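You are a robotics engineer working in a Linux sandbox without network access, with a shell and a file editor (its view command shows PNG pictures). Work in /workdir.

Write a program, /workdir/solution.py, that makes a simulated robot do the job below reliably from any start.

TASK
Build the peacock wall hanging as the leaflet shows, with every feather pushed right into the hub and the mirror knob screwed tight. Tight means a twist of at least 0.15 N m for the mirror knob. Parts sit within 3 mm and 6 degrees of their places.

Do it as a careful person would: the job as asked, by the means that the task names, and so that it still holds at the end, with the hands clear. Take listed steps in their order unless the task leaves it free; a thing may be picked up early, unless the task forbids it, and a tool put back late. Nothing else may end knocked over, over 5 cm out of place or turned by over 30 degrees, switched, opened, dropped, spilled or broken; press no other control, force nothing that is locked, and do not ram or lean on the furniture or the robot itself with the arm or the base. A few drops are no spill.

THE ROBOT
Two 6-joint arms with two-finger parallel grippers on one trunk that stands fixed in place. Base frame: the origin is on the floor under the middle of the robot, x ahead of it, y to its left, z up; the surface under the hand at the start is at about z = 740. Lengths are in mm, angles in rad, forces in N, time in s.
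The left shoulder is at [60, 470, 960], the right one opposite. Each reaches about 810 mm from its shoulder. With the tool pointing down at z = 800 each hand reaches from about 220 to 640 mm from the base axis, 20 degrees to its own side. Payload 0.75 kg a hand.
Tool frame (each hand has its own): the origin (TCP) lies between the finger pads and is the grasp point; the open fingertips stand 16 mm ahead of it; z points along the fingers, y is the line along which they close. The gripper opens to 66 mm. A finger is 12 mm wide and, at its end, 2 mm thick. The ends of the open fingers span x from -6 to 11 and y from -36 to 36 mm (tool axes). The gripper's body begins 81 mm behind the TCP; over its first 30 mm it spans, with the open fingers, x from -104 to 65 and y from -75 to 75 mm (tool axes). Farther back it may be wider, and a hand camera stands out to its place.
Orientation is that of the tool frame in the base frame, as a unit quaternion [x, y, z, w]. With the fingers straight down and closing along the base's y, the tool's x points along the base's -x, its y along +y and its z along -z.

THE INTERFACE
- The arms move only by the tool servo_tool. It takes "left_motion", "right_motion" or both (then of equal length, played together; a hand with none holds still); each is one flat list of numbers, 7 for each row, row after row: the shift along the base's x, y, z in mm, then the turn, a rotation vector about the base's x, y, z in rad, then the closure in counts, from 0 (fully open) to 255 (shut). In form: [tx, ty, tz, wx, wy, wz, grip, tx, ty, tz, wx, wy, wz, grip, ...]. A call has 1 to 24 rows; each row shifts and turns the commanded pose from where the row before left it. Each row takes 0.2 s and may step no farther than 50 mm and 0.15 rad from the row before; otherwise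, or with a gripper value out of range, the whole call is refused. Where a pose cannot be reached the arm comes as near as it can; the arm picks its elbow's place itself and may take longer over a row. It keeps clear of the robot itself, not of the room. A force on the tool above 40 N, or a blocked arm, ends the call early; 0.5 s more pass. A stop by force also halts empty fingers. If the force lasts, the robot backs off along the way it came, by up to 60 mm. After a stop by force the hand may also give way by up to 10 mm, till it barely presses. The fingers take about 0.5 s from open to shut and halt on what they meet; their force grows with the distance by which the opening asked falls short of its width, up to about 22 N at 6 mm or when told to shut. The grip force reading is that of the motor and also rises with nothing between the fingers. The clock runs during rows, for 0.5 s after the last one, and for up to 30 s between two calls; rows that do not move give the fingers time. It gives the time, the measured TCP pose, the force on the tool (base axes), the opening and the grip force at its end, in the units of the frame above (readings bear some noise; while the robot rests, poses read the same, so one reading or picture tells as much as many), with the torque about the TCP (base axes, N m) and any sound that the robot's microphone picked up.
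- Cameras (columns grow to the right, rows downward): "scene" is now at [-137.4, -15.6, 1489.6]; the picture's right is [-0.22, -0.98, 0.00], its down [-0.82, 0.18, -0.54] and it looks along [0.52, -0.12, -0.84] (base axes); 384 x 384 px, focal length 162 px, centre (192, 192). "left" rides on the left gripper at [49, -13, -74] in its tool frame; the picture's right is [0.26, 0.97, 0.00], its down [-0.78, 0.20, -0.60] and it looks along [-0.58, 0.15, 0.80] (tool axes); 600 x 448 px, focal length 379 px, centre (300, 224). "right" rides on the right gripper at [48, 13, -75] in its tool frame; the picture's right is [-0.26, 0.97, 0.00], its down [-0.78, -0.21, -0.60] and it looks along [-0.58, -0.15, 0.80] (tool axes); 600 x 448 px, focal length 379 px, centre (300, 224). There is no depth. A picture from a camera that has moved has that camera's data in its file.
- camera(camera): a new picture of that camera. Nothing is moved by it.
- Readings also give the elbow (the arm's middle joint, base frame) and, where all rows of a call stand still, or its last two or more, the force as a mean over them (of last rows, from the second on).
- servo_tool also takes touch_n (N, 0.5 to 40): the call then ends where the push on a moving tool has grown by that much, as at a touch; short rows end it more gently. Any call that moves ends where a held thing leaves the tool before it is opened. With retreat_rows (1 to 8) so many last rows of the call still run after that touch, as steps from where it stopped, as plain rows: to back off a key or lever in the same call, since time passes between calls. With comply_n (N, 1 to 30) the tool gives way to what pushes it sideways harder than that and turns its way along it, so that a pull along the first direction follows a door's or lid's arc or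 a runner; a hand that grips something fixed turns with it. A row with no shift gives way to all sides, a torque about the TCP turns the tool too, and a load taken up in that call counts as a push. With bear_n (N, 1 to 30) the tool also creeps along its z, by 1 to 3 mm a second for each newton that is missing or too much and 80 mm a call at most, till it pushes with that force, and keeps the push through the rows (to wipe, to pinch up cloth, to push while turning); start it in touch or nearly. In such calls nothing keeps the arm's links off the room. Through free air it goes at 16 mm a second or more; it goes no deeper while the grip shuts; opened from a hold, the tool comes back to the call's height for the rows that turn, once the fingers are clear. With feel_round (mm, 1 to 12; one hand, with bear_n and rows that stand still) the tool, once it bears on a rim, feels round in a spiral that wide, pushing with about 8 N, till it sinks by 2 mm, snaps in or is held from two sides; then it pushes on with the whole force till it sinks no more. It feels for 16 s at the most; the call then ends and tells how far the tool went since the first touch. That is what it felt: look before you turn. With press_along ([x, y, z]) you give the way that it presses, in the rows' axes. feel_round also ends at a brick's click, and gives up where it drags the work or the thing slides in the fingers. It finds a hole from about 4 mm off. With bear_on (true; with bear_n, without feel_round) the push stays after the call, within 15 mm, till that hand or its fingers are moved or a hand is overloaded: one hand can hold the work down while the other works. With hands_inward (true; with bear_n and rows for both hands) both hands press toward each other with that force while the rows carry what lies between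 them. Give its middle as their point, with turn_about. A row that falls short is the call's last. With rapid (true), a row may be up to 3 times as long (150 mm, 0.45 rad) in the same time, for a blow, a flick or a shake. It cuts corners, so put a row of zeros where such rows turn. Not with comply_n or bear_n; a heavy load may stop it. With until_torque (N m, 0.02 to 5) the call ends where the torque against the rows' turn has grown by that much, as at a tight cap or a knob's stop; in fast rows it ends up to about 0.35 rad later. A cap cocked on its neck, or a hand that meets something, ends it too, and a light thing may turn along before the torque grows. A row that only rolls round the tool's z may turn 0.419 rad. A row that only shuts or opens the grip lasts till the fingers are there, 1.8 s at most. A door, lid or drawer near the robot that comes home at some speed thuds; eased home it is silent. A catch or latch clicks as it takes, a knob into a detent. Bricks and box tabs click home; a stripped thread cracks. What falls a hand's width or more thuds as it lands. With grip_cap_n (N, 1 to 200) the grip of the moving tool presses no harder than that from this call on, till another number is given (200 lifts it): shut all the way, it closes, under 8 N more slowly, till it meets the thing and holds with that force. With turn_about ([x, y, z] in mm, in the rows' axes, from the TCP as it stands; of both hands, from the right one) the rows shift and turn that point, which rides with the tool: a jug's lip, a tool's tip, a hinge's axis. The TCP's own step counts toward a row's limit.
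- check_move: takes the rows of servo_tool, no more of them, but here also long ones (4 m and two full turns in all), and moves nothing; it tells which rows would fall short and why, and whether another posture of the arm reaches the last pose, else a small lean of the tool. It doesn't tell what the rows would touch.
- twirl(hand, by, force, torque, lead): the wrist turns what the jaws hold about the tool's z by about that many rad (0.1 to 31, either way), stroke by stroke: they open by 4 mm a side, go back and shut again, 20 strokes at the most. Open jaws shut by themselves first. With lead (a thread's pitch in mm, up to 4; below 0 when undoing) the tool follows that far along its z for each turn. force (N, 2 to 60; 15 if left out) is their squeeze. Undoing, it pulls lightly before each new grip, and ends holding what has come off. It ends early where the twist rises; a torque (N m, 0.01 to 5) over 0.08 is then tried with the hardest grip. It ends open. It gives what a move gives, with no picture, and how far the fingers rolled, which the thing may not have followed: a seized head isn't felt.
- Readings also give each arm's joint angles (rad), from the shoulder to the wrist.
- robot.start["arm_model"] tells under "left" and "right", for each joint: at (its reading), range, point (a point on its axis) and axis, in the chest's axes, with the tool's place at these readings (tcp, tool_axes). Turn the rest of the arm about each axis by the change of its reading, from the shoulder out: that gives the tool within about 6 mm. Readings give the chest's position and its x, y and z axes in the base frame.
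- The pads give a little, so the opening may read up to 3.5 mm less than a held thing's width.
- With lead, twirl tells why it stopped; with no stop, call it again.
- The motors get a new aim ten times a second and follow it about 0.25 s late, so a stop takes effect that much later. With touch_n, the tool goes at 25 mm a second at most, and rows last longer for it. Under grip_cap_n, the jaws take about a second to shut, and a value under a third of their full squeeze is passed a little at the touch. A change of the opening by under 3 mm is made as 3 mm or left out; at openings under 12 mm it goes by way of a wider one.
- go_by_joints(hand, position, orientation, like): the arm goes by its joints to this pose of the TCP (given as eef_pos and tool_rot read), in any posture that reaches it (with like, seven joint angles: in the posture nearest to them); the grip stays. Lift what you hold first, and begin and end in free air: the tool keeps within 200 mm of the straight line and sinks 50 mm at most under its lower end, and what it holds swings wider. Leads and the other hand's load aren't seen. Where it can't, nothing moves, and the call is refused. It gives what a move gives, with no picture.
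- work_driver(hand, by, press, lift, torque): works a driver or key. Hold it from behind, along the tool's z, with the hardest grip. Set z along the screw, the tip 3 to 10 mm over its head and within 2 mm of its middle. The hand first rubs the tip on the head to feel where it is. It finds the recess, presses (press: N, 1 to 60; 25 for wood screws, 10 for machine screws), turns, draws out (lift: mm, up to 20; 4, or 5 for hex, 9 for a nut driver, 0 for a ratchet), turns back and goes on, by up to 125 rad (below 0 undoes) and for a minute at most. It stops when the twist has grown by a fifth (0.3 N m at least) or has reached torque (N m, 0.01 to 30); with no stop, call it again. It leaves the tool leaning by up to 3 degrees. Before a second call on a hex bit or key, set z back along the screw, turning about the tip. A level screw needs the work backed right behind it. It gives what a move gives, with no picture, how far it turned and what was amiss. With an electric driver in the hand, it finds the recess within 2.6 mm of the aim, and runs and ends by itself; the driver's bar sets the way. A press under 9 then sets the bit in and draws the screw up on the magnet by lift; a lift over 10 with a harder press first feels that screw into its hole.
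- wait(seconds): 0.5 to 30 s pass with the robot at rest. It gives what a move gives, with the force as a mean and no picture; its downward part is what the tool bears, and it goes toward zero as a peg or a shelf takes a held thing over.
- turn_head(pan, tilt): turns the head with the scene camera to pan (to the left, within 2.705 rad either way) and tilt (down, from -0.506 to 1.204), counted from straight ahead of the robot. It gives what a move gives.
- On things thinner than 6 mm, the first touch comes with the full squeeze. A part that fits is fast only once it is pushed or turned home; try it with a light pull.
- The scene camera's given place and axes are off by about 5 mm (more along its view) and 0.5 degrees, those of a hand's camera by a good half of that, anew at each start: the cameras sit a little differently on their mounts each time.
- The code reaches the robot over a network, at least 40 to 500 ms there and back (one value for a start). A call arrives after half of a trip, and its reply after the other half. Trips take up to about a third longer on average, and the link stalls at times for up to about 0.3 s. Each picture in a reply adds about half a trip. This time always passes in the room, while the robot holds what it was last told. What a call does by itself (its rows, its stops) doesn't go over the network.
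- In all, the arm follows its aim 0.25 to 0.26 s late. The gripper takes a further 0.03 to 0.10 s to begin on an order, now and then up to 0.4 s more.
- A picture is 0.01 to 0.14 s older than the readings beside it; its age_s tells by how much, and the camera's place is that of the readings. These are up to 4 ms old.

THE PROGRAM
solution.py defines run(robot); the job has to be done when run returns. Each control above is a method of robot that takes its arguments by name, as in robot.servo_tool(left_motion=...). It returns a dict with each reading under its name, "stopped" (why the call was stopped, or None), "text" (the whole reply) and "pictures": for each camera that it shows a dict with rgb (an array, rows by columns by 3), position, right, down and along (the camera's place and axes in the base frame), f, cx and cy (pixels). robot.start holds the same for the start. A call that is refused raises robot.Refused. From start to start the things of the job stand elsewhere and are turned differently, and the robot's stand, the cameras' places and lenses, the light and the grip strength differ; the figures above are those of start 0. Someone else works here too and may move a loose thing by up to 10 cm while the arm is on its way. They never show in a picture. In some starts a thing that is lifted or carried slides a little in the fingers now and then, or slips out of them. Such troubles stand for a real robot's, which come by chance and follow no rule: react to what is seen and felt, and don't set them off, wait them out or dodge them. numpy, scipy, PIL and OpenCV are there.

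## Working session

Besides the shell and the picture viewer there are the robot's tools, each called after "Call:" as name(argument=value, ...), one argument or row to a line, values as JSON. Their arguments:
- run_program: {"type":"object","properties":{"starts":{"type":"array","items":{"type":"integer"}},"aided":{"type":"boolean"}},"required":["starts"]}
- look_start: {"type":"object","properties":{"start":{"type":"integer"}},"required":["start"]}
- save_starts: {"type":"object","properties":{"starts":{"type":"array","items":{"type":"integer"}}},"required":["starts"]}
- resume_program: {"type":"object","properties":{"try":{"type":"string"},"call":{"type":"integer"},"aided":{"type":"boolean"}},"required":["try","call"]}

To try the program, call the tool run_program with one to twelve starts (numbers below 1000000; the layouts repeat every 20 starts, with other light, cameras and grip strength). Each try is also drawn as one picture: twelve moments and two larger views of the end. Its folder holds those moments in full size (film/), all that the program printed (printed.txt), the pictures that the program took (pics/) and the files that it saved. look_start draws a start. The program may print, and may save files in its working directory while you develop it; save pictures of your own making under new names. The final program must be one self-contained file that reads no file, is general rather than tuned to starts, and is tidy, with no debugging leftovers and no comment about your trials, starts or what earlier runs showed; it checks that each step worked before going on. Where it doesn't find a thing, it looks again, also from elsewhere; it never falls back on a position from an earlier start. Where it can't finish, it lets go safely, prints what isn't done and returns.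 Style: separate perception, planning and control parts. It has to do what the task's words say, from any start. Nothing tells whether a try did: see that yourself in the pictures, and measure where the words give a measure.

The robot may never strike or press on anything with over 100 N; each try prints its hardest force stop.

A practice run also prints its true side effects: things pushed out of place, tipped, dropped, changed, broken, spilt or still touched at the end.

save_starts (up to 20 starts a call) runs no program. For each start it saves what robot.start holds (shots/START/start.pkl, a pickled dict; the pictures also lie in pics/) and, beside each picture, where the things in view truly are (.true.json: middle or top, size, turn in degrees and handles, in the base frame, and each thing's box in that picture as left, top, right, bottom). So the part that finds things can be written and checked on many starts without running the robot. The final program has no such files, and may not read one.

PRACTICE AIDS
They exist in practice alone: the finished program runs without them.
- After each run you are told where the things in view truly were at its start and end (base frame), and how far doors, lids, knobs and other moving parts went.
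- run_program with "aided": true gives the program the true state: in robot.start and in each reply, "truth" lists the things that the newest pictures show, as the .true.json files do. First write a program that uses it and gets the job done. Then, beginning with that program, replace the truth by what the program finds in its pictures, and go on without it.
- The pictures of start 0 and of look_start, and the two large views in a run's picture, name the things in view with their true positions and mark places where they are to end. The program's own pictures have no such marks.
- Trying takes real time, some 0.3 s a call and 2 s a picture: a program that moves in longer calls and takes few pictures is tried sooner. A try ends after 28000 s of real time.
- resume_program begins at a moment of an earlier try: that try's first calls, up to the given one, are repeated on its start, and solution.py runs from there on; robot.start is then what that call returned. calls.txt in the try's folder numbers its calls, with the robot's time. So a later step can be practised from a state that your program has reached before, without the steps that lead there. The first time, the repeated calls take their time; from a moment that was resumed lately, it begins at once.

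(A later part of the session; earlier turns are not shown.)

```bash
cd /workdir && cat src/30_perception.py
```

```text
# ======================================================================================
# Perception
# ======================================================================================

COLOUR_WEIGHTS = np.eye(3) - 0.85 / 3


class Picture:
    """One camera picture. Points are given in the camera's frame."""

    def __init__(self, data):
        self.rgb = np.asarray(data["rgb"], np.float32)
        self.f, self.centre = data["f"], np.array([data["cx"], data["cy"]])
        axes = nearest_rotation(np.array([data["right"], data["down"], data["along"]]).T)
        self.read_pose = pose(data["position"], axes)
        self.blocked = np.zeros(self.rgb.shape[:2], np.uint8)
        self.solids = []

    def project(self, points):
        return self.centre + self.f * points[..., :2] / np.maximum(points[..., 2:], 1.0)

    def block(self, corners):
        """Marks what lies behind a convex thing near the camera."""
        hull = cv2.convexHull(np.round(self.project(corners)).astype(np.int32))
        cv2.fillConvexPoly(self.blocked, hull, 1)
        cv2.polylines(self.blocked, [hull], True, 1, 13)

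    def shows(self, points, solids=()):
        """Which points are in the picture and hidden by nothing that is known."""
        pixels, size = self.project(points), np.array(self.blocked.shape[::-1])
        seen = (points[:, 2] > 15) & np.all((pixels > 4) & (pixels < size - 4), 1)
        seen[seen] = self.blocked[tuple(pixels[seen].astype(int).T[::-1])] == 0
        for prism, frame in [*self.solids, *solids]:
            back = inverse(frame)
            eye, rays = back[:3, 3], points[seen] @ back[:3, :3].T
            levels = np.linspace(prism.bottom, prism.top, 2 + int((prism.top - prism.bottom) / 5))
            shares = (levels[:, None] - eye[2]) / np.where(np.abs(rays[:, 2]) < 1e-6, 1e-6, rays[:, 2])
            before = (1 - shares) * np.linalg.norm(rays, axis=1)
            near = prism.distance(eye + shares[..., None] * rays) < np.minimum(0.1 * before - 0.4, 1.2)
            seen[seen] = ~np.any(near & (shares > 0) & (before > 1), 0)
        return seen

    def seek_edges(self, pixels, normals, contrast, width, reach):
        """Looks along normals for steps or lines of given colours: their offsets and strengths."""
        half, rows = 12, np.arange(len(pixels))
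        offsets = np.arange(-int(2 * reach) - half, int(2 * reach) + half + 1) * 0.5
        profile = 0
        for aside in (-0.8, 0, 0.8):
            at = pixels[:, None] - 0.5 + offsets[:, None] * normals[:, None] + aside * normals[:, None, ::-1] * (-1, 1)
            at = at.astype(np.float32)
            profile = profile + cv2.remap(self.rgb, at[..., 0], at[..., 1], cv2.INTER_LINEAR,
                                          borderMode=cv2.BORDER_REPLICATE) / 3
        taps = np.arange(-half, half + 1) * 0.5
        sigma = np.clip(width / 2, 1.1, 2.2)[:, None]
        bell = np.exp(-0.5 * (taps / sigma) ** 2)
        kernel = np.where(width[:, None] > 0, 1 - (taps / sigma) ** 2, taps) * bell
        kernel -= bell * kernel.sum(1, keepdims=True) / bell.sum(1, keepdims=True)
        kernel /= np.maximum(kernel, 0).sum(1, keepdims=True)
        windows = np.lib.stride_tricks.sliding_window_view
        plain, ratio = (np.einsum("ntck,nk->ntc", windows(values, len(taps), 1), kernel)
                        for values in (profile, np.log(profile + 12)))
        weights = contrast @ COLOUR_WEIGHTS
        power = (weights * contrast).sum(1, keepdims=True)
        strength = np.einsum("ntc,nc->nt", ratio, weights / power)
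        likeness = strength * np.sqrt(power / (((ratio @ COLOUR_WEIGHTS) * ratio).sum(2) + 1e-9))
        offsets = offsets[half:-half]
        merit = np.minimum(strength, 1) * np.clip(likeness, 0, 1) ** 2 * np.exp(-0.6 * (offsets / reach) ** 2)
        merit[:, [0, -1]] = 0
        merit[:, 1:-1] *= (strength[:, 1:-1] >= strength[:, :-2]) & (strength[:, 1:-1] > strength[:, 2:])
        peak = merit.argmax(1)
        merit = merit[rows, peak]
        level = windows(profile, 9, 1)[rows, peak + half - 4].mean(-1) + 12
        slope = np.einsum("ntc,nc->nt", plain, weights / level)
        for _ in range(4):
            peak = np.clip(peak, 1, len(offsets) - 2)
            a, b, c = slope[rows, peak - 1], slope[rows, peak], slope[rows, peak + 1]
            fine = offsets[peak] + 0.5 * np.clip(0.5 * (a - c) / np.minimum(a - 2 * b + c, -1e-9), -1, 1)
            peak = peak + (c > b) - ((a > b) & (c <= b))
        return fine, merit


def visible_edges(picture, shape, frame):
    """The shape's edge samples that should show; of a wall that faces the camera, its foot."""
    edges = shape.edges.copy()
    outward = np.cross(edges["tangent"], UP)
    facing = ((inverse(frame)[:3, 3] - edges["point"]) * outward).sum(1) > 0
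    edges["point"][facing, 2] -= edges["wall"][facing]
    edges = edges[np.isfinite(edges["point"][:, 2])]
    return edges[picture.shows(apply(frame, edges["point"]), [(prism, frame @ at) for prism, at in shape.solids])]


class Fit:
    """Moves a shape from a guessed pose in the camera until its edges lie on the picture's.

    doubt tells how far the guess may be off: shifts along and turns about the shape's axes.
    """
    PIXEL_NOISE = 1.5

    def __init__(self, picture, shape, guess, doubt, reaches=(12, 8, 5, 3, 2.5)):
        self.shape, self.guess, self.prior = shape, guess, np.diag(np.array(doubt, float) ** -2)
        self.twist, self.information = np.zeros(6), np.zeros((6, 6))
        self.expected = self.matched = 0
        for reach in reaches:
            self.refine(picture, reach)
        self.frame = self.twisted(self.twist)
        self.share = self.matched / max(self.expected, 1)

    def convinces(self, share=0.5):
        return self.share > share and self.matched >= 25

    def twisted(self, twist):
        turn, middle = rot(twist[3:]), self.shape.middle
        return self.guess @ pose(twist[:3] + middle - turn @ middle, turn)

    def twist_to(self, frame):
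        change = inverse(self.guess) @ frame
        return np.r_[apply(change, self.shape.middle) - self.shape.middle, rotvec(change)]

    def refine(self, picture, reach):
        frame = self.twisted(self.twist)
        edges = visible_edges(picture, self.shape, frame)
        self.expected, self.matched = len(edges), 0
        if len(edges) < 8:
            return
        points = edges["point"]
        pixels, ahead, aside = (picture.project(apply(frame, points + 0.1 * way))
                                for way in (0, edges["tangent"], np.cross(edges["tangent"], UP)))
        normals = (ahead - pixels)[:, ::-1] * (-1, 1)
        normals /= np.linalg.norm(normals, axis=1, keepdims=True) + 1e-12
        width = np.abs(((aside - pixels) * normals).sum(1)) * 10 * edges["width"]
        offsets, merit = picture.seek_edges(pixels, normals, edges["contrast"], width, reach)
        found = merit > 0.2
        points, normals, targets = points[found], normals[found], (pixels + offsets[:, None] * normals)[found]

        def misses(twist):
            return ((picture.project(apply(self.twisted(twist), points)) - targets) * normals).sum(1)

        miss, slopes = misses(self.twist), derivative(misses, self.twist)
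        for scale in reach * np.array([0.5, 0.35, 0.25, 0.2, 0.17, 0.17]):
            weighted = slopes.T / (1 + (miss / scale) ** 2) / self.PIXEL_NOISE ** 2
            self.information = weighted @ slopes
            self.twist -= np.linalg.solve(self.information + self.prior, weighted @ miss + self.prior @ self.twist)
            miss = misses(self.twist)
        self.matched = int((np.abs(miss) < 1.0).sum())


def tint(rgb):
    """Two channels of colour that do not depend on brightness."""
    logs = np.log(np.asarray(rgb, np.float32) + 12)
    return np.moveaxis(logs @ np.float32([[0.71, 0.41], [-0.71, 0.41], [0, -0.82]]), -1, 0)


@cache
def template(shape, cell):
    """The shape from above, round its middle, and how much each cell counts."""
    radius = int((np.linalg.norm(shape.outline - shape.middle[:2], axis=1).max() + 8) / cell)
    size = 2 * radius + 1
    rgb = np.full((4 * size, 4 * size, 3), COLOURS[shape.ground], np.uint8)
    inside = np.zeros(rgb.shape[:2], np.uint8)
    for colour, outline in shape.patches:
        corners = np.round(((outline - shape.middle)[:, :2] * 4 / cell + 2 * size - 0.5) * 16).astype(np.int32)
        cv2.fillPoly(rgb, [corners], COLOURS[colour], shift=4)
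        cv2.fillPoly(inside, [corners], 1, shift=4)
    weight = np.float32(cv2.distanceTransform(1 - inside, cv2.DIST_L2, 5) < 4 * 7 / cell)
    rgb, weight = (cv2.resize(image, (size, size), interpolation=cv2.INTER_AREA)
                   for image in (cv2.GaussianBlur(rgb, (0, 0), 5 / cell), weight))
    return np.dstack([weight, *(weight * tint(rgb)), weight * (tint(rgb) ** 2).sum(0)])


class TopView:
    """A square piece of a picture, redrawn as if seen from above at one height."""

    def __init__(self, picture, camera, centre, half_size, cell):
        self.cell, self.corner = cell, np.array(centre[:2]) - half_size
        ticks = np.arange(int(2 * half_size / cell)) * cell
        grid = np.stack(np.meshgrid(ticks + self.corner[0], ticks + self.corner[1]), -1)
        points = apply(inverse(camera), np.c_[grid.reshape(-1, 2), np.full(len(ticks) ** 2, centre[2])])
        valid = np.float32(picture.shows(points).reshape(grid.shape[:2]))
        at = np.float32(picture.project(points) - 0.5).reshape(grid.shape)
        blur = 0.4 * cell * picture.f / abs(camera[2, 3] - centre[2])
        colours = tint(cv2.remap(cv2.GaussianBlur(picture.rgb, (0, 0), blur), at[..., 0], at[..., 1], cv2.INTER_LINEAR))
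        self.layers = np.array([valid, *(valid * colours), valid * (colours ** 2).sum(0)])

    def search(self, shape, count, step=8 * DEG):
        """The best places of a shape as (score, x, y, yaw) of its middle; the score is at most 1."""
        stack = template(shape, self.cell)
        size, radius = len(self.layers[0]), len(stack) // 2
        padded = (fft.next_fast_len(size + radius, True),) * 2
        seen = fft.rfft2(self.layers, padded)
        yaws = np.arange(0, step if shape.round else 2 * np.pi, step)
        scores = []
        for yaw in yaws:
            turn = cv2.getRotationMatrix2D((radius, radius), 180 - yaw / DEG, 1)
            wanted = fft.rfft2(np.moveaxis(cv2.warpAffine(stack, turn, stack.shape[:2]), -1, 0), padded)
            products = [*(seen[:3] * wanted[0]), *(seen[0] * wanted[1:3]), seen[3] * wanted[0] + seen[0] * wanted[3],
                        seen[1] * wanted[1] + seen[2] * wanted[2]]
            sums = fft.irfft2(np.array(products), padded)[:, radius:radius + size, radius:radius + size]
            area = np.maximum(sums[0], 1)
            a, b, square, cross = sums[1:3] / area, sums[3:5] / area, sums[5] / area, sums[6] / area
            spread = square - (a * a + b * b).sum(0) + 0.3 * ((a - b) ** 2).sum(0) + 0.005
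            scores.append(2 * (cross - (a * b).sum(0)) / spread * (area / stack[..., 0].sum()) ** 0.4)
        best, turn, places = np.max(scores, 0), np.argmax(scores, 0), []
        for _ in range(count):
            row, column = np.unravel_index(best.argmax(), best.shape)
            x, y = self.corner + np.array([column, row]) * self.cell
            places.append((float(best[row, column]), x, y, yaws[turn[row, column]]))
            cv2.circle(best, (int(column), int(row)), int(max(18, 0.4 * np.ptp(shape.outline, axis=0).min()) / self.cell), -1, -1)
        return places


class TableMap:
    """Where the scene camera sees the table's bare wood, which it learns from round the board."""

    def __init__(self, view, board_middle):
        self.view, colours = view, view.layers[1:3]
        columns, rows = ((ellipse(board_middle, 185, count=90) - view.corner) / view.cell).astype(int).T
        ring = colours[:, rows, columns]
        wood = np.median(ring[:, ring[1] > 0.8 * np.median(ring[1])], 1)
        self.wood = np.float32(np.clip(1.5 - np.linalg.norm(colours - wood[:, None, None], axis=0) / 0.12, 0, 1))
        ticks = np.arange(len(self.wood)) * view.cell
        self.x, self.y = np.meshgrid(ticks + view.corner[0], ticks + view.corner[1])

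    def find_box(self, back, half, allowed):
        """The best place of a box that hides the wood from -back to back along x, or from 0 on, as (score, place)."""
        ticks = np.arange(-50, 51) * self.view.cell
        grid, best = np.stack(np.meshgrid(ticks, ticks), -1), (-1.0, None)
        for yaw in np.arange(-40, 41, 2) * DEG:
            x, y = np.moveaxis(grid @ rot_z(yaw)[:2, :2], -1, 0)
            outside = np.maximum(np.abs(x) - back if back else -x, np.abs(y) - half)
            kernel = outside * np.exp(-0.5 * (outside / 10) ** 2) * (back > 0 or x < 40)
            kernel = np.where(kernel > 0, kernel / kernel[kernel > 0].sum(), -kernel / kernel[kernel < 0].sum())
            scores = cv2.filter2D(self.wood, -1, np.float32(kernel)) * allowed
            peak = np.unravel_index(scores.argmax(), scores.shape)
            if scores[peak] > best[0]:
                best = scores[peak], flat(self.x[peak], self.y[peak], TABLE_Z, yaw)
        return best

    def front(self):
        """The x from which on the table is sure to be there."""
        share = np.where(np.abs(self.y) < 500, self.wood, 0).sum(0) * self.view.cell / 1000
        return self.x[0, np.argmax(share > 0.3)]


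class Belief:
    """Named groups of uncertain numbers with one common covariance."""

    def __init__(self):
        self.mean, self.cover, self.slots = np.zeros(0), np.zeros((0, 0)), {}

    def __getitem__(self, key):
        return self.mean[self.slots[key]]

    def reset(self, key, mean, doubt):
        if key not in self.slots:
            self.slots[key] = np.arange(len(mean)) + len(self.mean)
            self.mean, self.cover = np.pad(self.mean, (0, len(mean))), np.pad(self.cover, (0, len(mean)))
        slots = self.slots[key]
        self.mean[slots], self.cover[slots], self.cover[:, slots] = mean, 0, 0
        self.loosen(key, doubt)

    def loosen(self, key, doubt):
        self.cover[self.slots[key], self.slots[key]] += np.square(doubt)

    def update(self, keys, predict, fit, gate=np.inf):
        """Takes in a fit, whose pose predict tells from these groups, unless it surprises too much."""
        slots = np.concatenate([self.slots[key] for key in keys])
        cover = self.cover[np.ix_(slots, slots)]
        prior, change = np.linalg.inv(cover), np.zeros(len(slots))

        def miss(by):
            return fit.twist_to(predict(self.mean[slots] + by)) - fit.twist

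        for _ in range(4):
            slopes = derivative(miss, change)
            after = np.linalg.inv(prior + slopes.T @ fit.information @ slopes)
            change -= after @ (prior @ change + slopes.T @ (fit.information @ miss(change) - fit.prior @ fit.twist))
        if change @ prior @ change > gate:
            return False
        gain = self.cover[:, slots] @ prior
        self.mean = self.mean + gain @ change
        self.cover -= gain @ (cover - after) @ gain.T
        return True


class Thing:
    """Something that lies flat; the belief holds its x, y, z and yaw."""

    def __init__(self, belief, shape):
        self.belief, self.shape = belief, shape

    def put(self, place, doubt=(30, 30, 4, 0.3)):
        self.belief.reset(self, [*place[:3, 3], yaw_of(place)], doubt)
        return self

    def turn_to(self, yaw):
        self.belief.mean[self.belief.slots[self][3]] = yaw

    def stirred(self, shift=3.0, turn=0.04):
        self.belief.loosen(self, (shift, shift, 0.05, turn))

    @property
    def place(self):
        return flat(*self.belief[self])

    @property
    def middle(self):
        return apply(self.place, self.shape.middle)

    def solids(self, place):
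        return [(prism, place @ at) for prism, at in self.shape.solids]

    def covers(self, point):
        return self.shape.solids[0][0].distance(apply(inverse(self.place), point)) < 0


class Vision:
    """Finds things with the hand cameras, and on the way learns how far the joints' readings are off."""
    JOINT_DOUBT = np.array([0.018, 0.012, 0.015, 0.05, 0.045, 0.045])
    JITTER = (0.2, 0.2, 0.2, 0.0012, 0.0012, 0.0012)

    def __init__(self, robot, arms):
        self.robot, self.arms, self.belief = robot, arms, Belief()
        self.mounts, self.last_joints = {}, {arm: arm.joints for arm in arms}
        for arm in arms:
            self.belief.reset(arm, np.zeros(6), self.JOINT_DOUBT)

    def shoot(self, arm):
        picture = Picture(self.robot.camera(camera=arm.side)["pictures"][arm.side])
        picture.arm, picture.joints = arm, arm.joints
        if arm not in self.mounts:
            self.mounts[arm] = self.measure_mount(picture)
        tool = inverse(self.mounts[arm])
        for side in (1, -1):
            picture.block(apply(tool, finger_corners(arm.opening, side)))
        self.belief.loosen(arm, 0.001 * np.sqrt(np.abs(arm.joints - self.last_joints[arm]).max()) * np.ones(6))
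        self.belief.reset("jitter", np.zeros(6), self.JITTER)
        self.last_joints[arm] = arm.joints
        return picture

    @staticmethod
    def measure_mount(picture):
        """Where the camera sits on its hand, from how it sees the open fingers."""
        given = inverse(picture.read_pose) @ picture.arm.linkage.forward(picture.joints)
        fit = Fit(picture, fingertip_shape(picture.arm.opening), given, (9, 9, 9, 0.008, 0.008, 0.008),
                  reaches=(36, 28, 20, 12, 8, 5, 3, 2.5))
        return inverse(fit.frame if fit.share > 0.6 else given)

    def camera(self, picture, errors=None):
        errors = np.r_[self.belief[picture.arm], self.belief["jitter"]] if errors is None else errors
        tool = stepped(picture.arm.linkage.forward(picture.joints + errors[:6]), errors[6:12])
        return tool @ self.mounts[picture.arm]

    def fit_lying(self, picture, shape, place, spread):
        """Fits a shape that lies flat within about spread of a place."""
        slots, slopes = self.belief.slots[picture.arm], picture.arm.linkage.jacobian(picture.joints)[3:5]
        tilt = np.sqrt(np.trace(slopes @ self.belief.cover[np.ix_(slots, slots)] @ slopes.T)) + 0.005
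        guess = inverse(self.camera(picture)) @ place
        reach = np.clip(spread * picture.f / max(apply(guess, shape.middle)[2], 50), 5, 24)
        return Fit(picture, shape, guess, (spread, spread, 5, tilt, tilt, 0.1), np.geomspace(reach, 2.5, 5))

    def find(self, picture, shapes, centre, half_size):
        """Fits of shapes in a square round a point at the height of their tops."""
        camera, large = self.camera(picture), shapes[0].name == "board"
        view = TopView(picture, camera, np.add(centre, UP * 10 * large), half_size, 3.0 if large else 2.0)
        fits = []
        for shape in shapes:
            for score, x, y, yaw in view.search(shape, 3 if large else 6, (5 if large else 8) * DEG):
                if score > 0.25:
                    place = flat(x, y, centre[2], yaw) @ pose(-shape.middle)
                    fits.append(self.fit_lying(picture, shape, place, 9 if large else 5))
                    fits[-1].score = score
        return fits

    def learn(self, picture, thing, fit, calibrate=True):
        """Takes in where a thing was seen; if that is far from where it lay, it has been moved."""
        def predict(values):
            return inverse(self.camera(picture, values[4:] if calibrate else None)) @ flat(*values[:4])

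        keys = (thing, picture.arm, "jitter") if calibrate else (thing,)
        if not self.belief.update(keys, predict, fit, gate=22):
            seen = self.camera(picture) @ fit.frame
            thing.put(flat(*seen[:2, 3], thing.place[2, 3], yaw_of(seen)))
            self.belief.update(keys, predict, fit)
        for arm in self.arms:
            arm.offsets = self.belief[arm]

    def follow(self, picture, thing, roam=0):
        """Finds a thing where it is believed to be, or else up to roam from there."""
        def merit(fit):
            turn = wrap(yaw_of(self.camera(picture) @ fit.frame) - yaw_of(thing.place))
            return fit.share * fit.matched / (1 + abs(turn))

        fit = self.fit_lying(picture, thing.shape, thing.place, 4)
        if not fit.convinces(0.7):
            fit = max(fit, self.fit_lying(picture, thing.shape, thing.place, 10), key=merit)
        if roam and not fit.convinces(0.6):
            fit = max([fit, *self.find(picture, [thing.shape], thing.middle, roam + 60)], key=merit)
        log("    follow", thing.shape.name, fit.matched, fit.expected)  # DBG
        if fit.convinces():
            self.learn(picture, thing, fit)
        return fit.convinces()

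    def in_hand(self, picture, shape, held):
        """The fit of a held part, whose pose in the tool frame was the one given."""
        guess = inverse(self.mounts[picture.arm]) @ held
        fits = []
        for shift in (0, -5, 5):
            fits.append(Fit(picture, shape, shifted(guess, guess[:3, :3] @ held[0, :3] * shift),
                            (3, 3, 3, 0.06, 0.06, 0.08), reaches=(20, 14, 9, 5, 3, 2.5)))
        return max(fits, key=lambda fit: fit.matched)


class Bench:
    """What is known of the things on the table."""

    def __init__(self, vision):
        self.vision, self.loose, self.filled, self.last_seen = vision, [], (), {}
        self.board = self.leaflet = self.front = None
        self.trays, self.fixtures = [], []

    def thing(self, name, place, doubt=(30, 30, 2, 0.3)):
        return Thing(self.vision.belief, SHAPES[name]).put(place, doubt)

    def survey(self, picture):
        """Finds the board, the trays, the leaflet and the table's edge in a picture of the scene camera."""
        view = TopView(picture, picture.read_pose, (480, 0, TABLE_Z + 8), 680, 5.0)
        score, x, y, yaw = view.search(SHAPES["board"], 1, 5 * DEG)[0]
        table = TableMap(view, (x, y))
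        trays = [table.find_box(*TRAY_HALF, (side * (table.y - y) > 150) & (table.x < 650)) for side in (1, -1)]
        leaflet = table.find_box(0, LEAFLET_HALF_WIDTH, (table.x > x + 60) & (table.x < 850) & (np.abs(table.y) < 300))
        log("survey", score, x, y, yaw / DEG, [(s, desc(t)) for s, t in trays + [leaflet]], table.front())  # DBG
        if min(score, leaflet[0], *(tray[0] for tray in trays)) < 0.5:
            return False
        self.board = self.thing("board", flat(x, y, TABLE_Z + BOARD_THICKNESS, yaw) @ pose(-SHAPES["board"].middle))
        self.trays = [self.thing("tray", place) for _, place in trays]
        self.leaflet = self.thing("leaflet", leaflet[1])
        self.fixtures = [self.leaflet, self.thing("stand", np.eye(4))]
        self.front = min(table.front() + 40, *(apply(tray.place, tray.shape.rim)[:, 0].min() for tray in self.trays))
        return True

    def solids(self, without=()):
        """Every known solid with its pose."""
        things = [self.board, *self.trays, *self.fixtures, *self.loose]
        return [solid for thing in things if thing and thing not in without for solid in thing.solids(thing.place)]

    def ground(self, point):
        """The height of the surface that a part lies on at a point."""
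        if self.board.covers(point):
            return TABLE_Z + BOARD_THICKNESS
        return TABLE_Z + TRAY_FLOOR * any(tray.covers(point) for tray in self.trays)

    def mark(self, seat, filled):
        self.filled = tuple(other for other in SEATS if (filled if other is seat else other in self.filled))
        self.board.shape = board_with(self.filled)

    def parts(self, shape):
        return [part for part in self.loose if part.shape is shape]

    def in_view(self, picture, thing):
        """How many of a thing's edge samples a picture should show."""
        return len(visible_edges(picture, thing.shape, inverse(self.vision.camera(picture)) @ thing.place))

    def observe(self, picture, centre, half_size):
        """Brings the loose parts in a square round a point up to date, and the trays."""
        vision = self.vision
        for tray in self.trays:
            self.refine_tray(picture, tray)
        wanted = list({seat.shape: None for seat in SEATS if seat not in self.filled})
        fits = vision.find(picture, wanted, (*centre[:2], TABLE_Z + TRAY_FLOOR + PART_THICKNESS), half_size)
        camera, seen = vision.camera(picture), []
        taken = [(seat.shape, inverse(camera) @ self.board.place @ seat.place) for seat in self.filled]
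        for fit in sorted(fits, key=lambda fit: -fit.score - fit.share):
            place = camera @ fit.frame
            log("      fit", fit.shape.name, round(fit.score, 2), fit.matched, fit.expected, desc(place))  # DBG
            if (fit.score + fit.share > 1.1 and fit.convinces()
                    and not any(fixture.covers(apply(place, fit.shape.middle)) for fixture in self.fixtures)
                    and not any(same_spot(picture, fit.shape, fit.frame, *other) for other in taken)):
                taken.append((fit.shape, fit.frame))
                seen.append(self.record(picture, fit, place))
        for part in self.loose:
            if (part not in seen and np.abs(part.middle - centre)[:2].max() < half_size
                    and self.in_view(picture, part) > 0.5 * len(part.shape.edges) and not vision.follow(picture, part)):
                self.forget(part)
        log("    observe", [(p.shape.name, p.middle.round().tolist(), round(yaw_of(p.place) / DEG)) for p in seen])  # DBG

    def forget(self, part):
        self.loose = [other for other in self.loose if other is not part]
        self.last_seen[part.shape] = part.middle

    def record(self, picture, fit, place):
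        middle = apply(place, fit.shape.middle)
        known = [part for part in self.parts(fit.shape) if norm((part.middle - middle)[:2]) < 18]
        part = known[0] if known else self.thing(fit.shape.name, place)
        part.put(flat(*place[:2, 3], self.ground(middle), yaw_of(place)), (10, 10, 1.5, 0.2))
        self.vision.learn(picture, part, fit)
        if part.shape.round:
            part.turn_to(yaw_of(self.board.place))
        self.loose = [other for other in self.loose if norm((other.middle - middle)[:2]) >= 18] + [part]
        return part

    def refine_tray(self, picture, tray):
        if self.in_view(picture, tray) > 25:
            fits = [self.vision.fit_lying(picture, tray.shape, tray.place, spread) for spread in (5, 20)]
            fit = max(fits, key=lambda fit: fit.matched)
            if fit.convinces():
                tray.stirred()
                self.vision.learn(picture, tray, fit, calibrate=False)
            log("    tray", fit.matched, fit.expected, desc(tray.place))  # DBG

    def hide_behind_board(self, picture, without=None):
        frame = inverse(self.vision.camera(picture)) @ self.board.place
        shape = board_with(tuple(seat for seat in self.filled if seat is not without))
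        picture.solids = [(prism, frame @ at) for prism, at in shape.solids]
        return frame

    def check(self, picture, seat):
        """The pose of the part at a seat in the board's frame, or None if it does not show well there."""
        board = self.hide_behind_board(picture, seat)
        doubt = (4, 4, 0.15, 0.002, 0.002, 0.1) if seat.slides else (0.6, 0.6, 4, 0.03, 0.03, 0.03)
        fits = [Fit(picture, seat.shape, board @ seat.before(back), doubt) for back in (0, 5, 10, 15)]
        fit, picture.solids = max(fits, key=lambda fit: fit.matched), []
        log("    check", seat.shape.name, fit.matched, fit.expected, len(seat.shape.edges))  # DBG
        return inverse(board) @ fit.frame if fit.convinces() and fit.matched > 0.3 * len(seat.shape.edges) else None


def same_spot(picture, shape, frame, other_shape, other_frame):
    """Whether two fitted shapes explain the same spot of a picture."""
    a, b = apply(frame, shape.middle), apply(other_frame, other_shape.middle)
    return norm(picture.project(a) - picture.project(b)) * a[2] / picture.f < 22
```

```bash
cd /workdir && cat src/40_planning.py
```

```text
# ======================================================================================
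# Planning
# ======================================================================================

CARRY_Z = 828.0
LOOK_HEIGHT = 85.0
RELAY_COST = 4.0
DRAG_COST = 2.0
DRAG_LEG = 60.0
STROKE = 2.7


class Grasp:
    """A way to hold a thing: frame is the tool's pose in the thing's frame.

    A final grasp leaves the hand camera a good view of the part's way into its seat.
    """

    def __init__(self, spot, width, yaw, cost=0.0, final=True, turn=0, pitch=0, roll=0, height=2.3):
        self.width, self.final = width, final and abs(pitch) <= 20 and not roll
        self.cost = cost + abs(turn) / 20 + (pitch / 15) ** 2 + abs(roll) / 6
        height += 3 * np.cos(pitch * DEG) + 4.85 * abs(np.sin(pitch * DEG)) + (width / 2 + 4) * abs(np.sin(roll * DEG))
        hand = pose(rotation=rot_y(pitch * DEG) @ rot_x(np.pi + roll * DEG)) @ pose(3 * UP - FINGERTIP)
        self.frame = flat(*spot, height, (yaw + turn) * DEG) @ hand
        self.squared = flat(*spot, height, yaw * DEG) @ hand


PITCHES = (0, -10, 10, -20, 20, -30, 30)


def feather_grasps(head, head_width, stem):
    grasps = [Grasp((head, 0), head_width, yaw, final=not yaw, turn=turn, pitch=pitch, roll=roll)
              for yaw, turn, pitch, roll in product((0, 180), (0, -10, 10), PITCHES, (0, -6, 6))]
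    return grasps + [Grasp((x, 0), 7, yaw, 1.5, False, pitch=pitch, roll=roll)
                     for x, yaw, pitch, roll in product(stem, (0, 180), (*PITCHES, -42, 42), (0, -12, 12, -24, 24))]


def slab_grasps(spots):
    """Each spot is a point, the direction across which it is gripped, the width there and a cost."""
    return [Grasp(spot, width, across + flip, cost, pitch=pitch, roll=roll)
            for (spot, across, width, cost), flip, pitch, roll in product(spots, (90, -90), PITCHES, (0, -5, 5))]


def wing_grasps(side):
    return slab_grasps([((26 * side, -15), 37 * side, 40, 0), ((27.5 * side, -15), 55 * side, 42, 0.3),
                        ((28 * side, -14), 72 * side, 44, 0.6)])


GRASPS = {name: sorted(grasps, key=lambda grasp: grasp.cost) for name, grasps in {
    "short feather": feather_grasps(52, 24, [20]),
    "long feather": feather_grasps(90.5, 30.4, [52, 25]),
    "right wing": wing_grasps(1),
    "left wing": wing_grasps(-1),
    "body": slab_grasps([((0, -13), 0, 40, 0), ((1.2, 25), 0, 16, 1.0)]),
    "knob": [Grasp(heading(yaw * DEG)[:2] * 0.3, 27, yaw, pitch=pitch, height=4)
             for yaw, pitch in product(range(0, 360, 30), PITCHES)],
    "board": [Grasp(pin, 6, yaw, cost, pitch=pitch, height=height)
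              for (pin, height, cost), yaw, pitch in product(
                  [(DOWEL, 18, 0), (STUD, 27, 0.5), (STUD, 36.5, 2)], range(0, 360, 10), PITCHES)]}.items()}


def board_holds():
    """Shut fingers on bare spots of the board, leaning clear of a hand that turns the knob."""
    holds, leans = [], ((-30, 0), (-40, 0), (0, 35), (0, -35), (0, 45), (0, -45))
    for spot, yaw, (pitch, roll) in product(BARE_SPOTS, range(0, 360, 15), leans):
        hold = Grasp(spot, 0, yaw, pitch=pitch, roll=roll, height=-abs(roll) / 20)
        points = apply(hold.frame, hand_points(0))
        apart = (np.linalg.norm(points[:, :2] - STUD, axis=1) - np.where(points[:, 2] > 126, 142, 80)).min()
        hold.cost = (abs(pitch) + abs(roll) - min(apart, 50)) / 30
        if apart > 12:
            holds.append(hold)
    return sorted(holds, key=lambda hold: hold.cost)


HOLDS = board_holds()


class Move:
    """Taking a thing with an arm, to set it into a seat, or else to bring it to a place."""

    def __init__(self, cost, arm, thing, grasp, opening, seat=None, place=None):
        self.cost, self.arm, self.thing, self.grasp, self.opening = cost, arm, thing, grasp, opening
        self.seat, self.place = seat, place

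    @property
    def tool(self):
        return self.thing.place @ self.grasp.frame


def cheapest(options):
    return min(options, key=lambda option: option.cost, default=None)


def clearance(points, solids, above=1.5):
    """The least level distance of points from the solids that they do not pass over."""
    least = Prism.BORDER
    for prism, frame in solids:
        low = points[points[:, 2] < frame[2, 3] + prism.top + above]
        if len(low):
            least = min(least, prism.distance(apply(inverse(frame), low)).min())
    return least


class Planner:
    """Chooses grasps, the board's place, spots to put parts down, viewpoints and routes."""

    def __init__(self, bench, arms):
        self.bench, self.arms = bench, arms
        self.failures = Counter()

    def effort(self, arm, tool, margin=0.06):
        """0 for a pose that an arm takes with ease, more near its stretch, and infinite where it cannot go."""
        joints = arm.linkage.solve(tool)
        if joints is None:
            return np.inf
        joints = joints - arm.offsets
        if (not arm.linkage.allows(joints, margin) or joints[2] < 0.33 + 2 * margin or joints[4] < 0.3
                or abs(joints[3]) > 1.5 or self.meets_leaflet(tool, 15 + 200 * margin)
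                or tool[0, 3] < 2 * STAND_FRONT and self.meets_stand(arm.linkage.forward(joints), 10 + 100 * margin)):
            return np.inf
        return max(0.0, 0.7 - joints[2]) * 2

    @staticmethod
    def meets_stand(tool, room):
        x, _, z = apply(tool, hand_points(48)).T
        return np.any((x < STAND_FRONT + room) & (z < STAND_TOP + 8))

    def meets_leaflet(self, tool, room):
        if self.bench.leaflet is None:
            return False
        x, y, z = apply(inverse(self.bench.leaflet.place) @ tool, hand_points(48)).T
        return np.any((x > z * LEAFLET_LEAN - room) & (np.abs(y) < LEAFLET_HALF_WIDTH + room) & (z < LEAFLET_HEIGHT))

    def drawn_in(self, arm, tool, radius=np.inf):
        """The pose, moved toward the shoulder until it is within reach and within a radius, or None."""
        bearing, distance = arm.linkage.polar(tool[:3, 3] - tool[:3, 2] * arm.linkage.hand)
        for by in np.arange(max(0.0, distance - radius), 400, 5):
            nearer = shifted(tool, -heading(bearing) * by)
            if self.effort(arm, nearer, 0.0) < np.inf:
                return nearer
        return None

    def nearest_arms(self, point):
        return sorted(self.arms, key=lambda arm: arm.linkage.polar(point)[1])

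    def obstacles(self, place, without=()):
        """The solids that rise above the ground on which something lies at a place."""
        level = max(place[2, 3], self.bench.ground(place[:3, 3]) - 2)
        return [(prism, frame) for prism, frame in self.bench.solids(without) if frame[2, 3] + prism.top > level + 3]

    @staticmethod
    def best_opening(tool, width, solids, others):
        """The opening that leaves the fingers the most room, and that room. They must shut on none of the others."""
        openings = [min(66, width + more) for more in (18, 12, 8, 5)]
        rooms = []
        for opening in openings:
            rooms.append(min(clearance(apply(tool, hand_points(opening)), solids),
                             clearance(apply(tool, closing_points(opening, width)), others)))
            if rooms[-1] > 5:
                break
        return openings[np.argmax(rooms)], max(rooms)

    def picks(self, thing, grasps):
        """The ways in which a thing can be taken as it lies."""
        place, moves = thing.place, []
        solids, others = self.obstacles(place), self.obstacles(place, [thing])
        for grasp, arm in product(grasps, self.arms):
            tool = place @ grasp.frame
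            cost = grasp.cost + self.effort(arm, tool) + self.failures[thing, arm, grasp]
            if cost < np.inf and self.effort(arm, raised(tool, 40), 0.03) < np.inf:
                opening, room = self.best_opening(tool, round(grasp.width), solids, others)
                if room > 0.8:
                    moves.append(Move(cost + (max(0.0, 5 - room) / 2) ** 2, arm, thing, grasp, opening))
        return moves

    def seat_effort(self, arm, frame, seat, board, margin=0.06):
        """How hard it is to bring a part home that is held with the tool at frame."""
        places = [seat.place, seat.before(seat.gates[0] + 12, 8), seat.before(seat.gates[0] + 12, 45 * seat.slides)]
        return max(self.effort(arm, board @ place @ frame, margin) for place in places)

    def mounting_cost(self, arm, grasp, seat, board):
        if not grasp.final:
            return np.inf
        cost = max(self.seat_effort(arm, frame, seat, board) for frame in (grasp.frame, grasp.squared))
        leaning_in = max(0.0, grasp.frame[0, 2]) * seat.slides
        return cost + 4 * leaning_in

    def fits_at_seat(self, grasp, seat):
        solids = self.bench.board.solids(np.eye(4))[1:]
        return clearance(apply(seat.place @ grasp.frame, hand_points(round(grasp.width) + 6)), solids) > 1.5

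    def direct_moves(self, part, seats):
        """For each seat, the best way to take a part straight there, or None."""
        board = self.bench.board.place
        picks = self.picks(part, [grasp for grasp in GRASPS[part.shape.name] if grasp.final])
        best = []
        for seat in seats:
            moves = [Move(pick.cost + self.mounting_cost(pick.arm, pick.grasp, seat, board),
                          pick.arm, part, pick.grasp, pick.opening, seat) for pick in picks if seat.shape is part.shape]
            best.append(next((move for move in sorted(moves, key=lambda move: move.cost)
                              if move.cost < np.inf and self.fits_at_seat(move.grasp, seat)), None))
        return best

    def free_places(self, part, near):
        """Places on the table, in a tray or on the board with room for a part, the nearest ones first."""
        bench, shape, solids = self.bench, part.shape, self.bench.solids([part])
        spots = np.array(list(product(np.arange(bench.front + 30, 620, 30), np.arange(-540, 541, 30), [0])))
        for spot in sorted(spots, key=lambda spot: norm((spot - near)[:2])):
            level = bench.ground(spot)
            higher = [(prism, frame) for prism, frame in solids if frame[2, 3] + prism.top > level + 3]
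            if clearance(spot[None] + UP * level, higher) > 20:
                for yaw in np.arange(0, 360, 360 if shape.round else 30) * DEG:
                    place = flat(*spot[:2], level, yaw) @ pose(-shape.middle * (1, 1, 0))
                    rim = apply(place, shape.rim)
                    if (rim[:, 0].min() > bench.front and clearance(rim, higher) > 12
                            and all(abs(bench.ground(point) - level) < 1 for point in rim[::3])):
                        yield place

    def room_to_let_go(self, arm, part, grasp, place):
        tool, points = place @ grasp.frame, hand_points(round(grasp.width) + 12)
        return (self.effort(arm, tool) < np.inf and self.effort(arm, raised(tool, 40), 0.03) < np.inf
                and clearance(apply(tool, points), self.obstacles(place, [part])) > 6)

    def relay_move(self, part, seats):
        """The best way to put a part down where either arm can take it for one of the seats."""
        board, moves = self.bench.board.place, []
        finals = [(grasp.cost + self.mounting_cost(arm, grasp, seat, board), arm, grasp)
                  for arm, grasp, seat in product(self.arms, GRASPS[part.shape.name], seats)
                  if grasp.final and seat.shape is part.shape and self.fits_at_seat(grasp, seat)]
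        finals = sorted((final for final in finals if final[0] < np.inf), key=lambda final: final[0])[:12]
        picks = sorted(self.picks(part, GRASPS[part.shape.name]), key=lambda pick: pick.cost)[:120]
        if not finals or not picks:
            return None
        takers = {picks[0].arm, finals[0][1]}
        near = part.middle if len(takers) == 1 else np.array([self.bench.front, 0, 0])
        for place in self.free_places(part, near):
            then = next((cost + self.effort(arm, place @ grasp.frame) for cost, arm, grasp in finals
                         if self.room_to_let_go(arm, part, grasp, place)), None)
            first = then is not None and next(
                (pick for pick in picks if self.room_to_let_go(pick.arm, part, pick.grasp, place)), None)
            if first:
                cost = RELAY_COST + first.cost + then + self.effort(first.arm, place @ first.grasp.frame)
                moves.append(Move(cost, first.arm, part, first.grasp, first.opening, place=place))
                if len(moves) > 40 or cost < RELAY_COST + picks[0].cost + finals[0][0] + 0.3:
                    break
        return cheapest(moves)

    def next_move(self, parts, seats):
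        """Pairs parts with seats and returns the first move; a part that lies on the board goes first."""
        bench = self.bench
        for part, seat in product(parts, seats):
            if part.shape is seat.shape and seat.has_taken(inverse(bench.board.place) @ part.place):
                return self.direct_moves(part, [seat])[0]
        table = [self.direct_moves(part, seats) for part in parts]
        costs = np.array([[min(move.cost if move else np.inf, 2 * RELAY_COST) + 100 * (part.shape is not seat.shape)
                           for move, seat in zip(moves, seats)] for moves, part in zip(table, parts)])
        pairs = sorted(zip(*linear_sum_assignment(costs)),
                       key=lambda pair: (not bench.board.covers(parts[pair[0]].middle), costs[pair]))
        for row, column in pairs:
            moves = [table[row][column]]
            if costs[row, column] > RELAY_COST + 1:
                moves.append(self.relay_move(parts[row], [seats[column]]))
            if any(moves):
                return cheapest(filter(None, moves))
        return None

    def board_cost(self, board, seats):
        """How hard it is to fill the seats with the board at a place."""
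        total = 6 * RELAY_COST * (KNOB_SEAT in seats and self.knob_plan(board) is None)
        for seat in seats:
            supply = [part.middle for part in self.bench.parts(seat.shape)] or [board[:3, 3]]
            supplier, best = self.nearest_arms(np.mean(supply, 0))[0], 6 * RELAY_COST
            for grasp, arm in product(GRASPS[seat.shape.name], self.arms):
                cost = grasp.cost + RELAY_COST * (arm is not supplier)
                if cost < best:
                    best = min(best, cost + self.mounting_cost(arm, grasp, seat, board))
            total += best
        return total

    def board_move(self, seats, gain=DRAG_COST):
        """The next leg on which to draw the board toward a better place, or None if it may stay."""
        bench, board = self.bench, self.bench.board
        solids = [solid for thing in (*bench.trays, *bench.fixtures, *bench.loose) for solid in thing.solids(thing.place)
                  if thing not in bench.loose or not board.covers(thing.middle)]
        rim = apply(raised(board.place, -BOARD_THICKNESS), board.shape.rim)
        room, front = clearance(rim, solids), min(bench.front - 50, rim[:, 0].min())

        def is_free(shift):
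            return (rim[:, 0].min() + shift[0] >= front and clearance(rim + shift, solids) > 16
                    and all(clearance(rim + shift * share, solids) > min(room - 1, 10) for share in (0.25, 0.5, 0.75)))

        limit = self.board_cost(board.place, seats) - gain
        shifts = [np.array(shift) for shift in product(np.arange(-280, 41, 20), np.arange(-240, 241, 20), [0.0])]
        costs = [(self.board_cost(shifted(board.place, shift), seats) + norm(shift) / 200, shift)
                 for shift in shifts if limit > 0 and norm(shift) > 15 and is_free(shift)]
        log("  board cost", limit + gain, sorted(((round(c, 1), s[:2].tolist()) for c, s in costs))[:2])  # DBG
        for cost, shift in sorted(costs, key=lambda option: option[0])[:10]:
            move = cost < limit and self.drag_move(shift / np.ceil(norm(shift) / DRAG_LEG))
            if move:
                return move
        return None

    def drag_move(self, shift):
        """A pin is drawn along the line on which the fingers close, or it would slide out of them."""
        board = self.bench.board
        grasps = [grasp for grasp in GRASPS["board"]
                  if abs(board.place[:3, :3] @ grasp.frame[:3, 1] @ shift) > 0.99 * norm(shift)]
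        moves = self.picks(board, grasps)
        for move in moves:
            move.cost += self.effort(move.arm, shifted(move.tool, shift))
            move.place = shifted(board.place, shift)
        return cheapest(move for move in moves if move.cost < np.inf)

    @staticmethod
    def over_knob(arm, board, height, roll=STROKE):
        """An arm's pose for turning the knob at a height over its seat."""
        grip = apply(board @ KNOB_SEAT.before(height), GRASPS["knob"][0].frame[2, 3] * UP)
        return downward(grip, arm.linkage.polar(grip)[0] + roll) @ pose((-FINGERTIP[0], 0, 0))

    def knob_plan(self, board):
        """The arm that turns the knob and the pose in which the other one holds the board down, or None."""
        for turner, holder in (self.arms, self.arms[::-1]):
            tools = [self.over_knob(turner, board, height, roll)
                     for height, roll in product((0, 20), np.linspace(-STROKE, STROKE, 7))]
            if all(self.effort(turner, tool) < np.inf for tool in tools):
                for tool in (board @ hold.frame for hold in HOLDS):
                    wrist = tool[:3, 3] - tool[:3, 2] * holder.linkage.hand
                    if ((wrist[1] - tools[0][1, 3]) * np.sign(holder.linkage.shoulder[1]) > 120
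                            and self.effort(holder, tool) + self.effort(holder, raised(tool, 70), 0.03) < 0.5):
                        return turner, tool
        return None

    @staticmethod
    def parking(arm):
        return downward(arm.linkage.shoulder + (220, 0, 0), 0)

    def viewpoint(self, arm, point, height, turn=0.0):
        """A pose from which the hand camera sees a point on the table, or None."""
        bearing, solids = arm.linkage.polar(point)[0], self.bench.solids()
        for ahead, swing in product((0.45, 0.8, 1.2), (0, 0.4, -0.4, 0.9, -0.9, 1.5, -1.5, 2.2, -2.2)):
            yaw = bearing + turn + swing
            tool = downward(np.r_[point[:2], TABLE_Z + height] - heading(yaw) * ahead * height, yaw)
            if (self.effort(arm, tool) < 0.3 and arm.linkage.polar(tool[:3, 3])[1] > 220
                    and clearance(apply(tool, hand_points(66)), solids, 20) > 22):
                return tool
        return None

    def route(self, arm, goal, load=None):
        """Joint angles that lead to a pose, by way of a lifted or drawn-in arm if need be."""
        points = hand_points(66) if load is None else np.r_[hand_points(66), load]
        solids, best = self.bench.solids(), (-np.inf, None)
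        for height, radius in ((0, np.inf), (CARRY_Z, 500), (870, np.inf), (870, 460), (900, 380)):
            ends = [raised(end, max(0.0, height - end[2, 3])) for end in (arm.tool, goal)]
            stops = [self.drawn_in(arm, end, limit) for end, limit in zip(ends[:1] * 2 + ends[1:] * 2, (np.inf, radius, radius, np.inf))]
            if any(stop is None for stop in stops):
                continue
            path = [arm.joints, *(arm.joints_for(stop) for stop in (*stops, goal))]
            path = [b for a, b in zip(path, path[1:]) if np.abs(b - a).max() > 0.002]
            legs = [np.linspace(a, b, 3 + int(np.abs((b - a) * (25, 25, 25, 8, 8, 6)).max()))[1:]
                    for a, b in zip([arm.joints, *path], path)]
            tools = [arm.linkage.forward(joints + arm.offsets) for leg in legs for joints in leg]
            room = clearance(np.vstack([apply(tool, points) for tool in tools]), solids, 6) if tools else np.inf
            if room > best[0]:
                best = room, path
            if room > 15:
                break
        log("    route", height, radius, "%.0f" % best[0])  # DBG
        return best[1]
```

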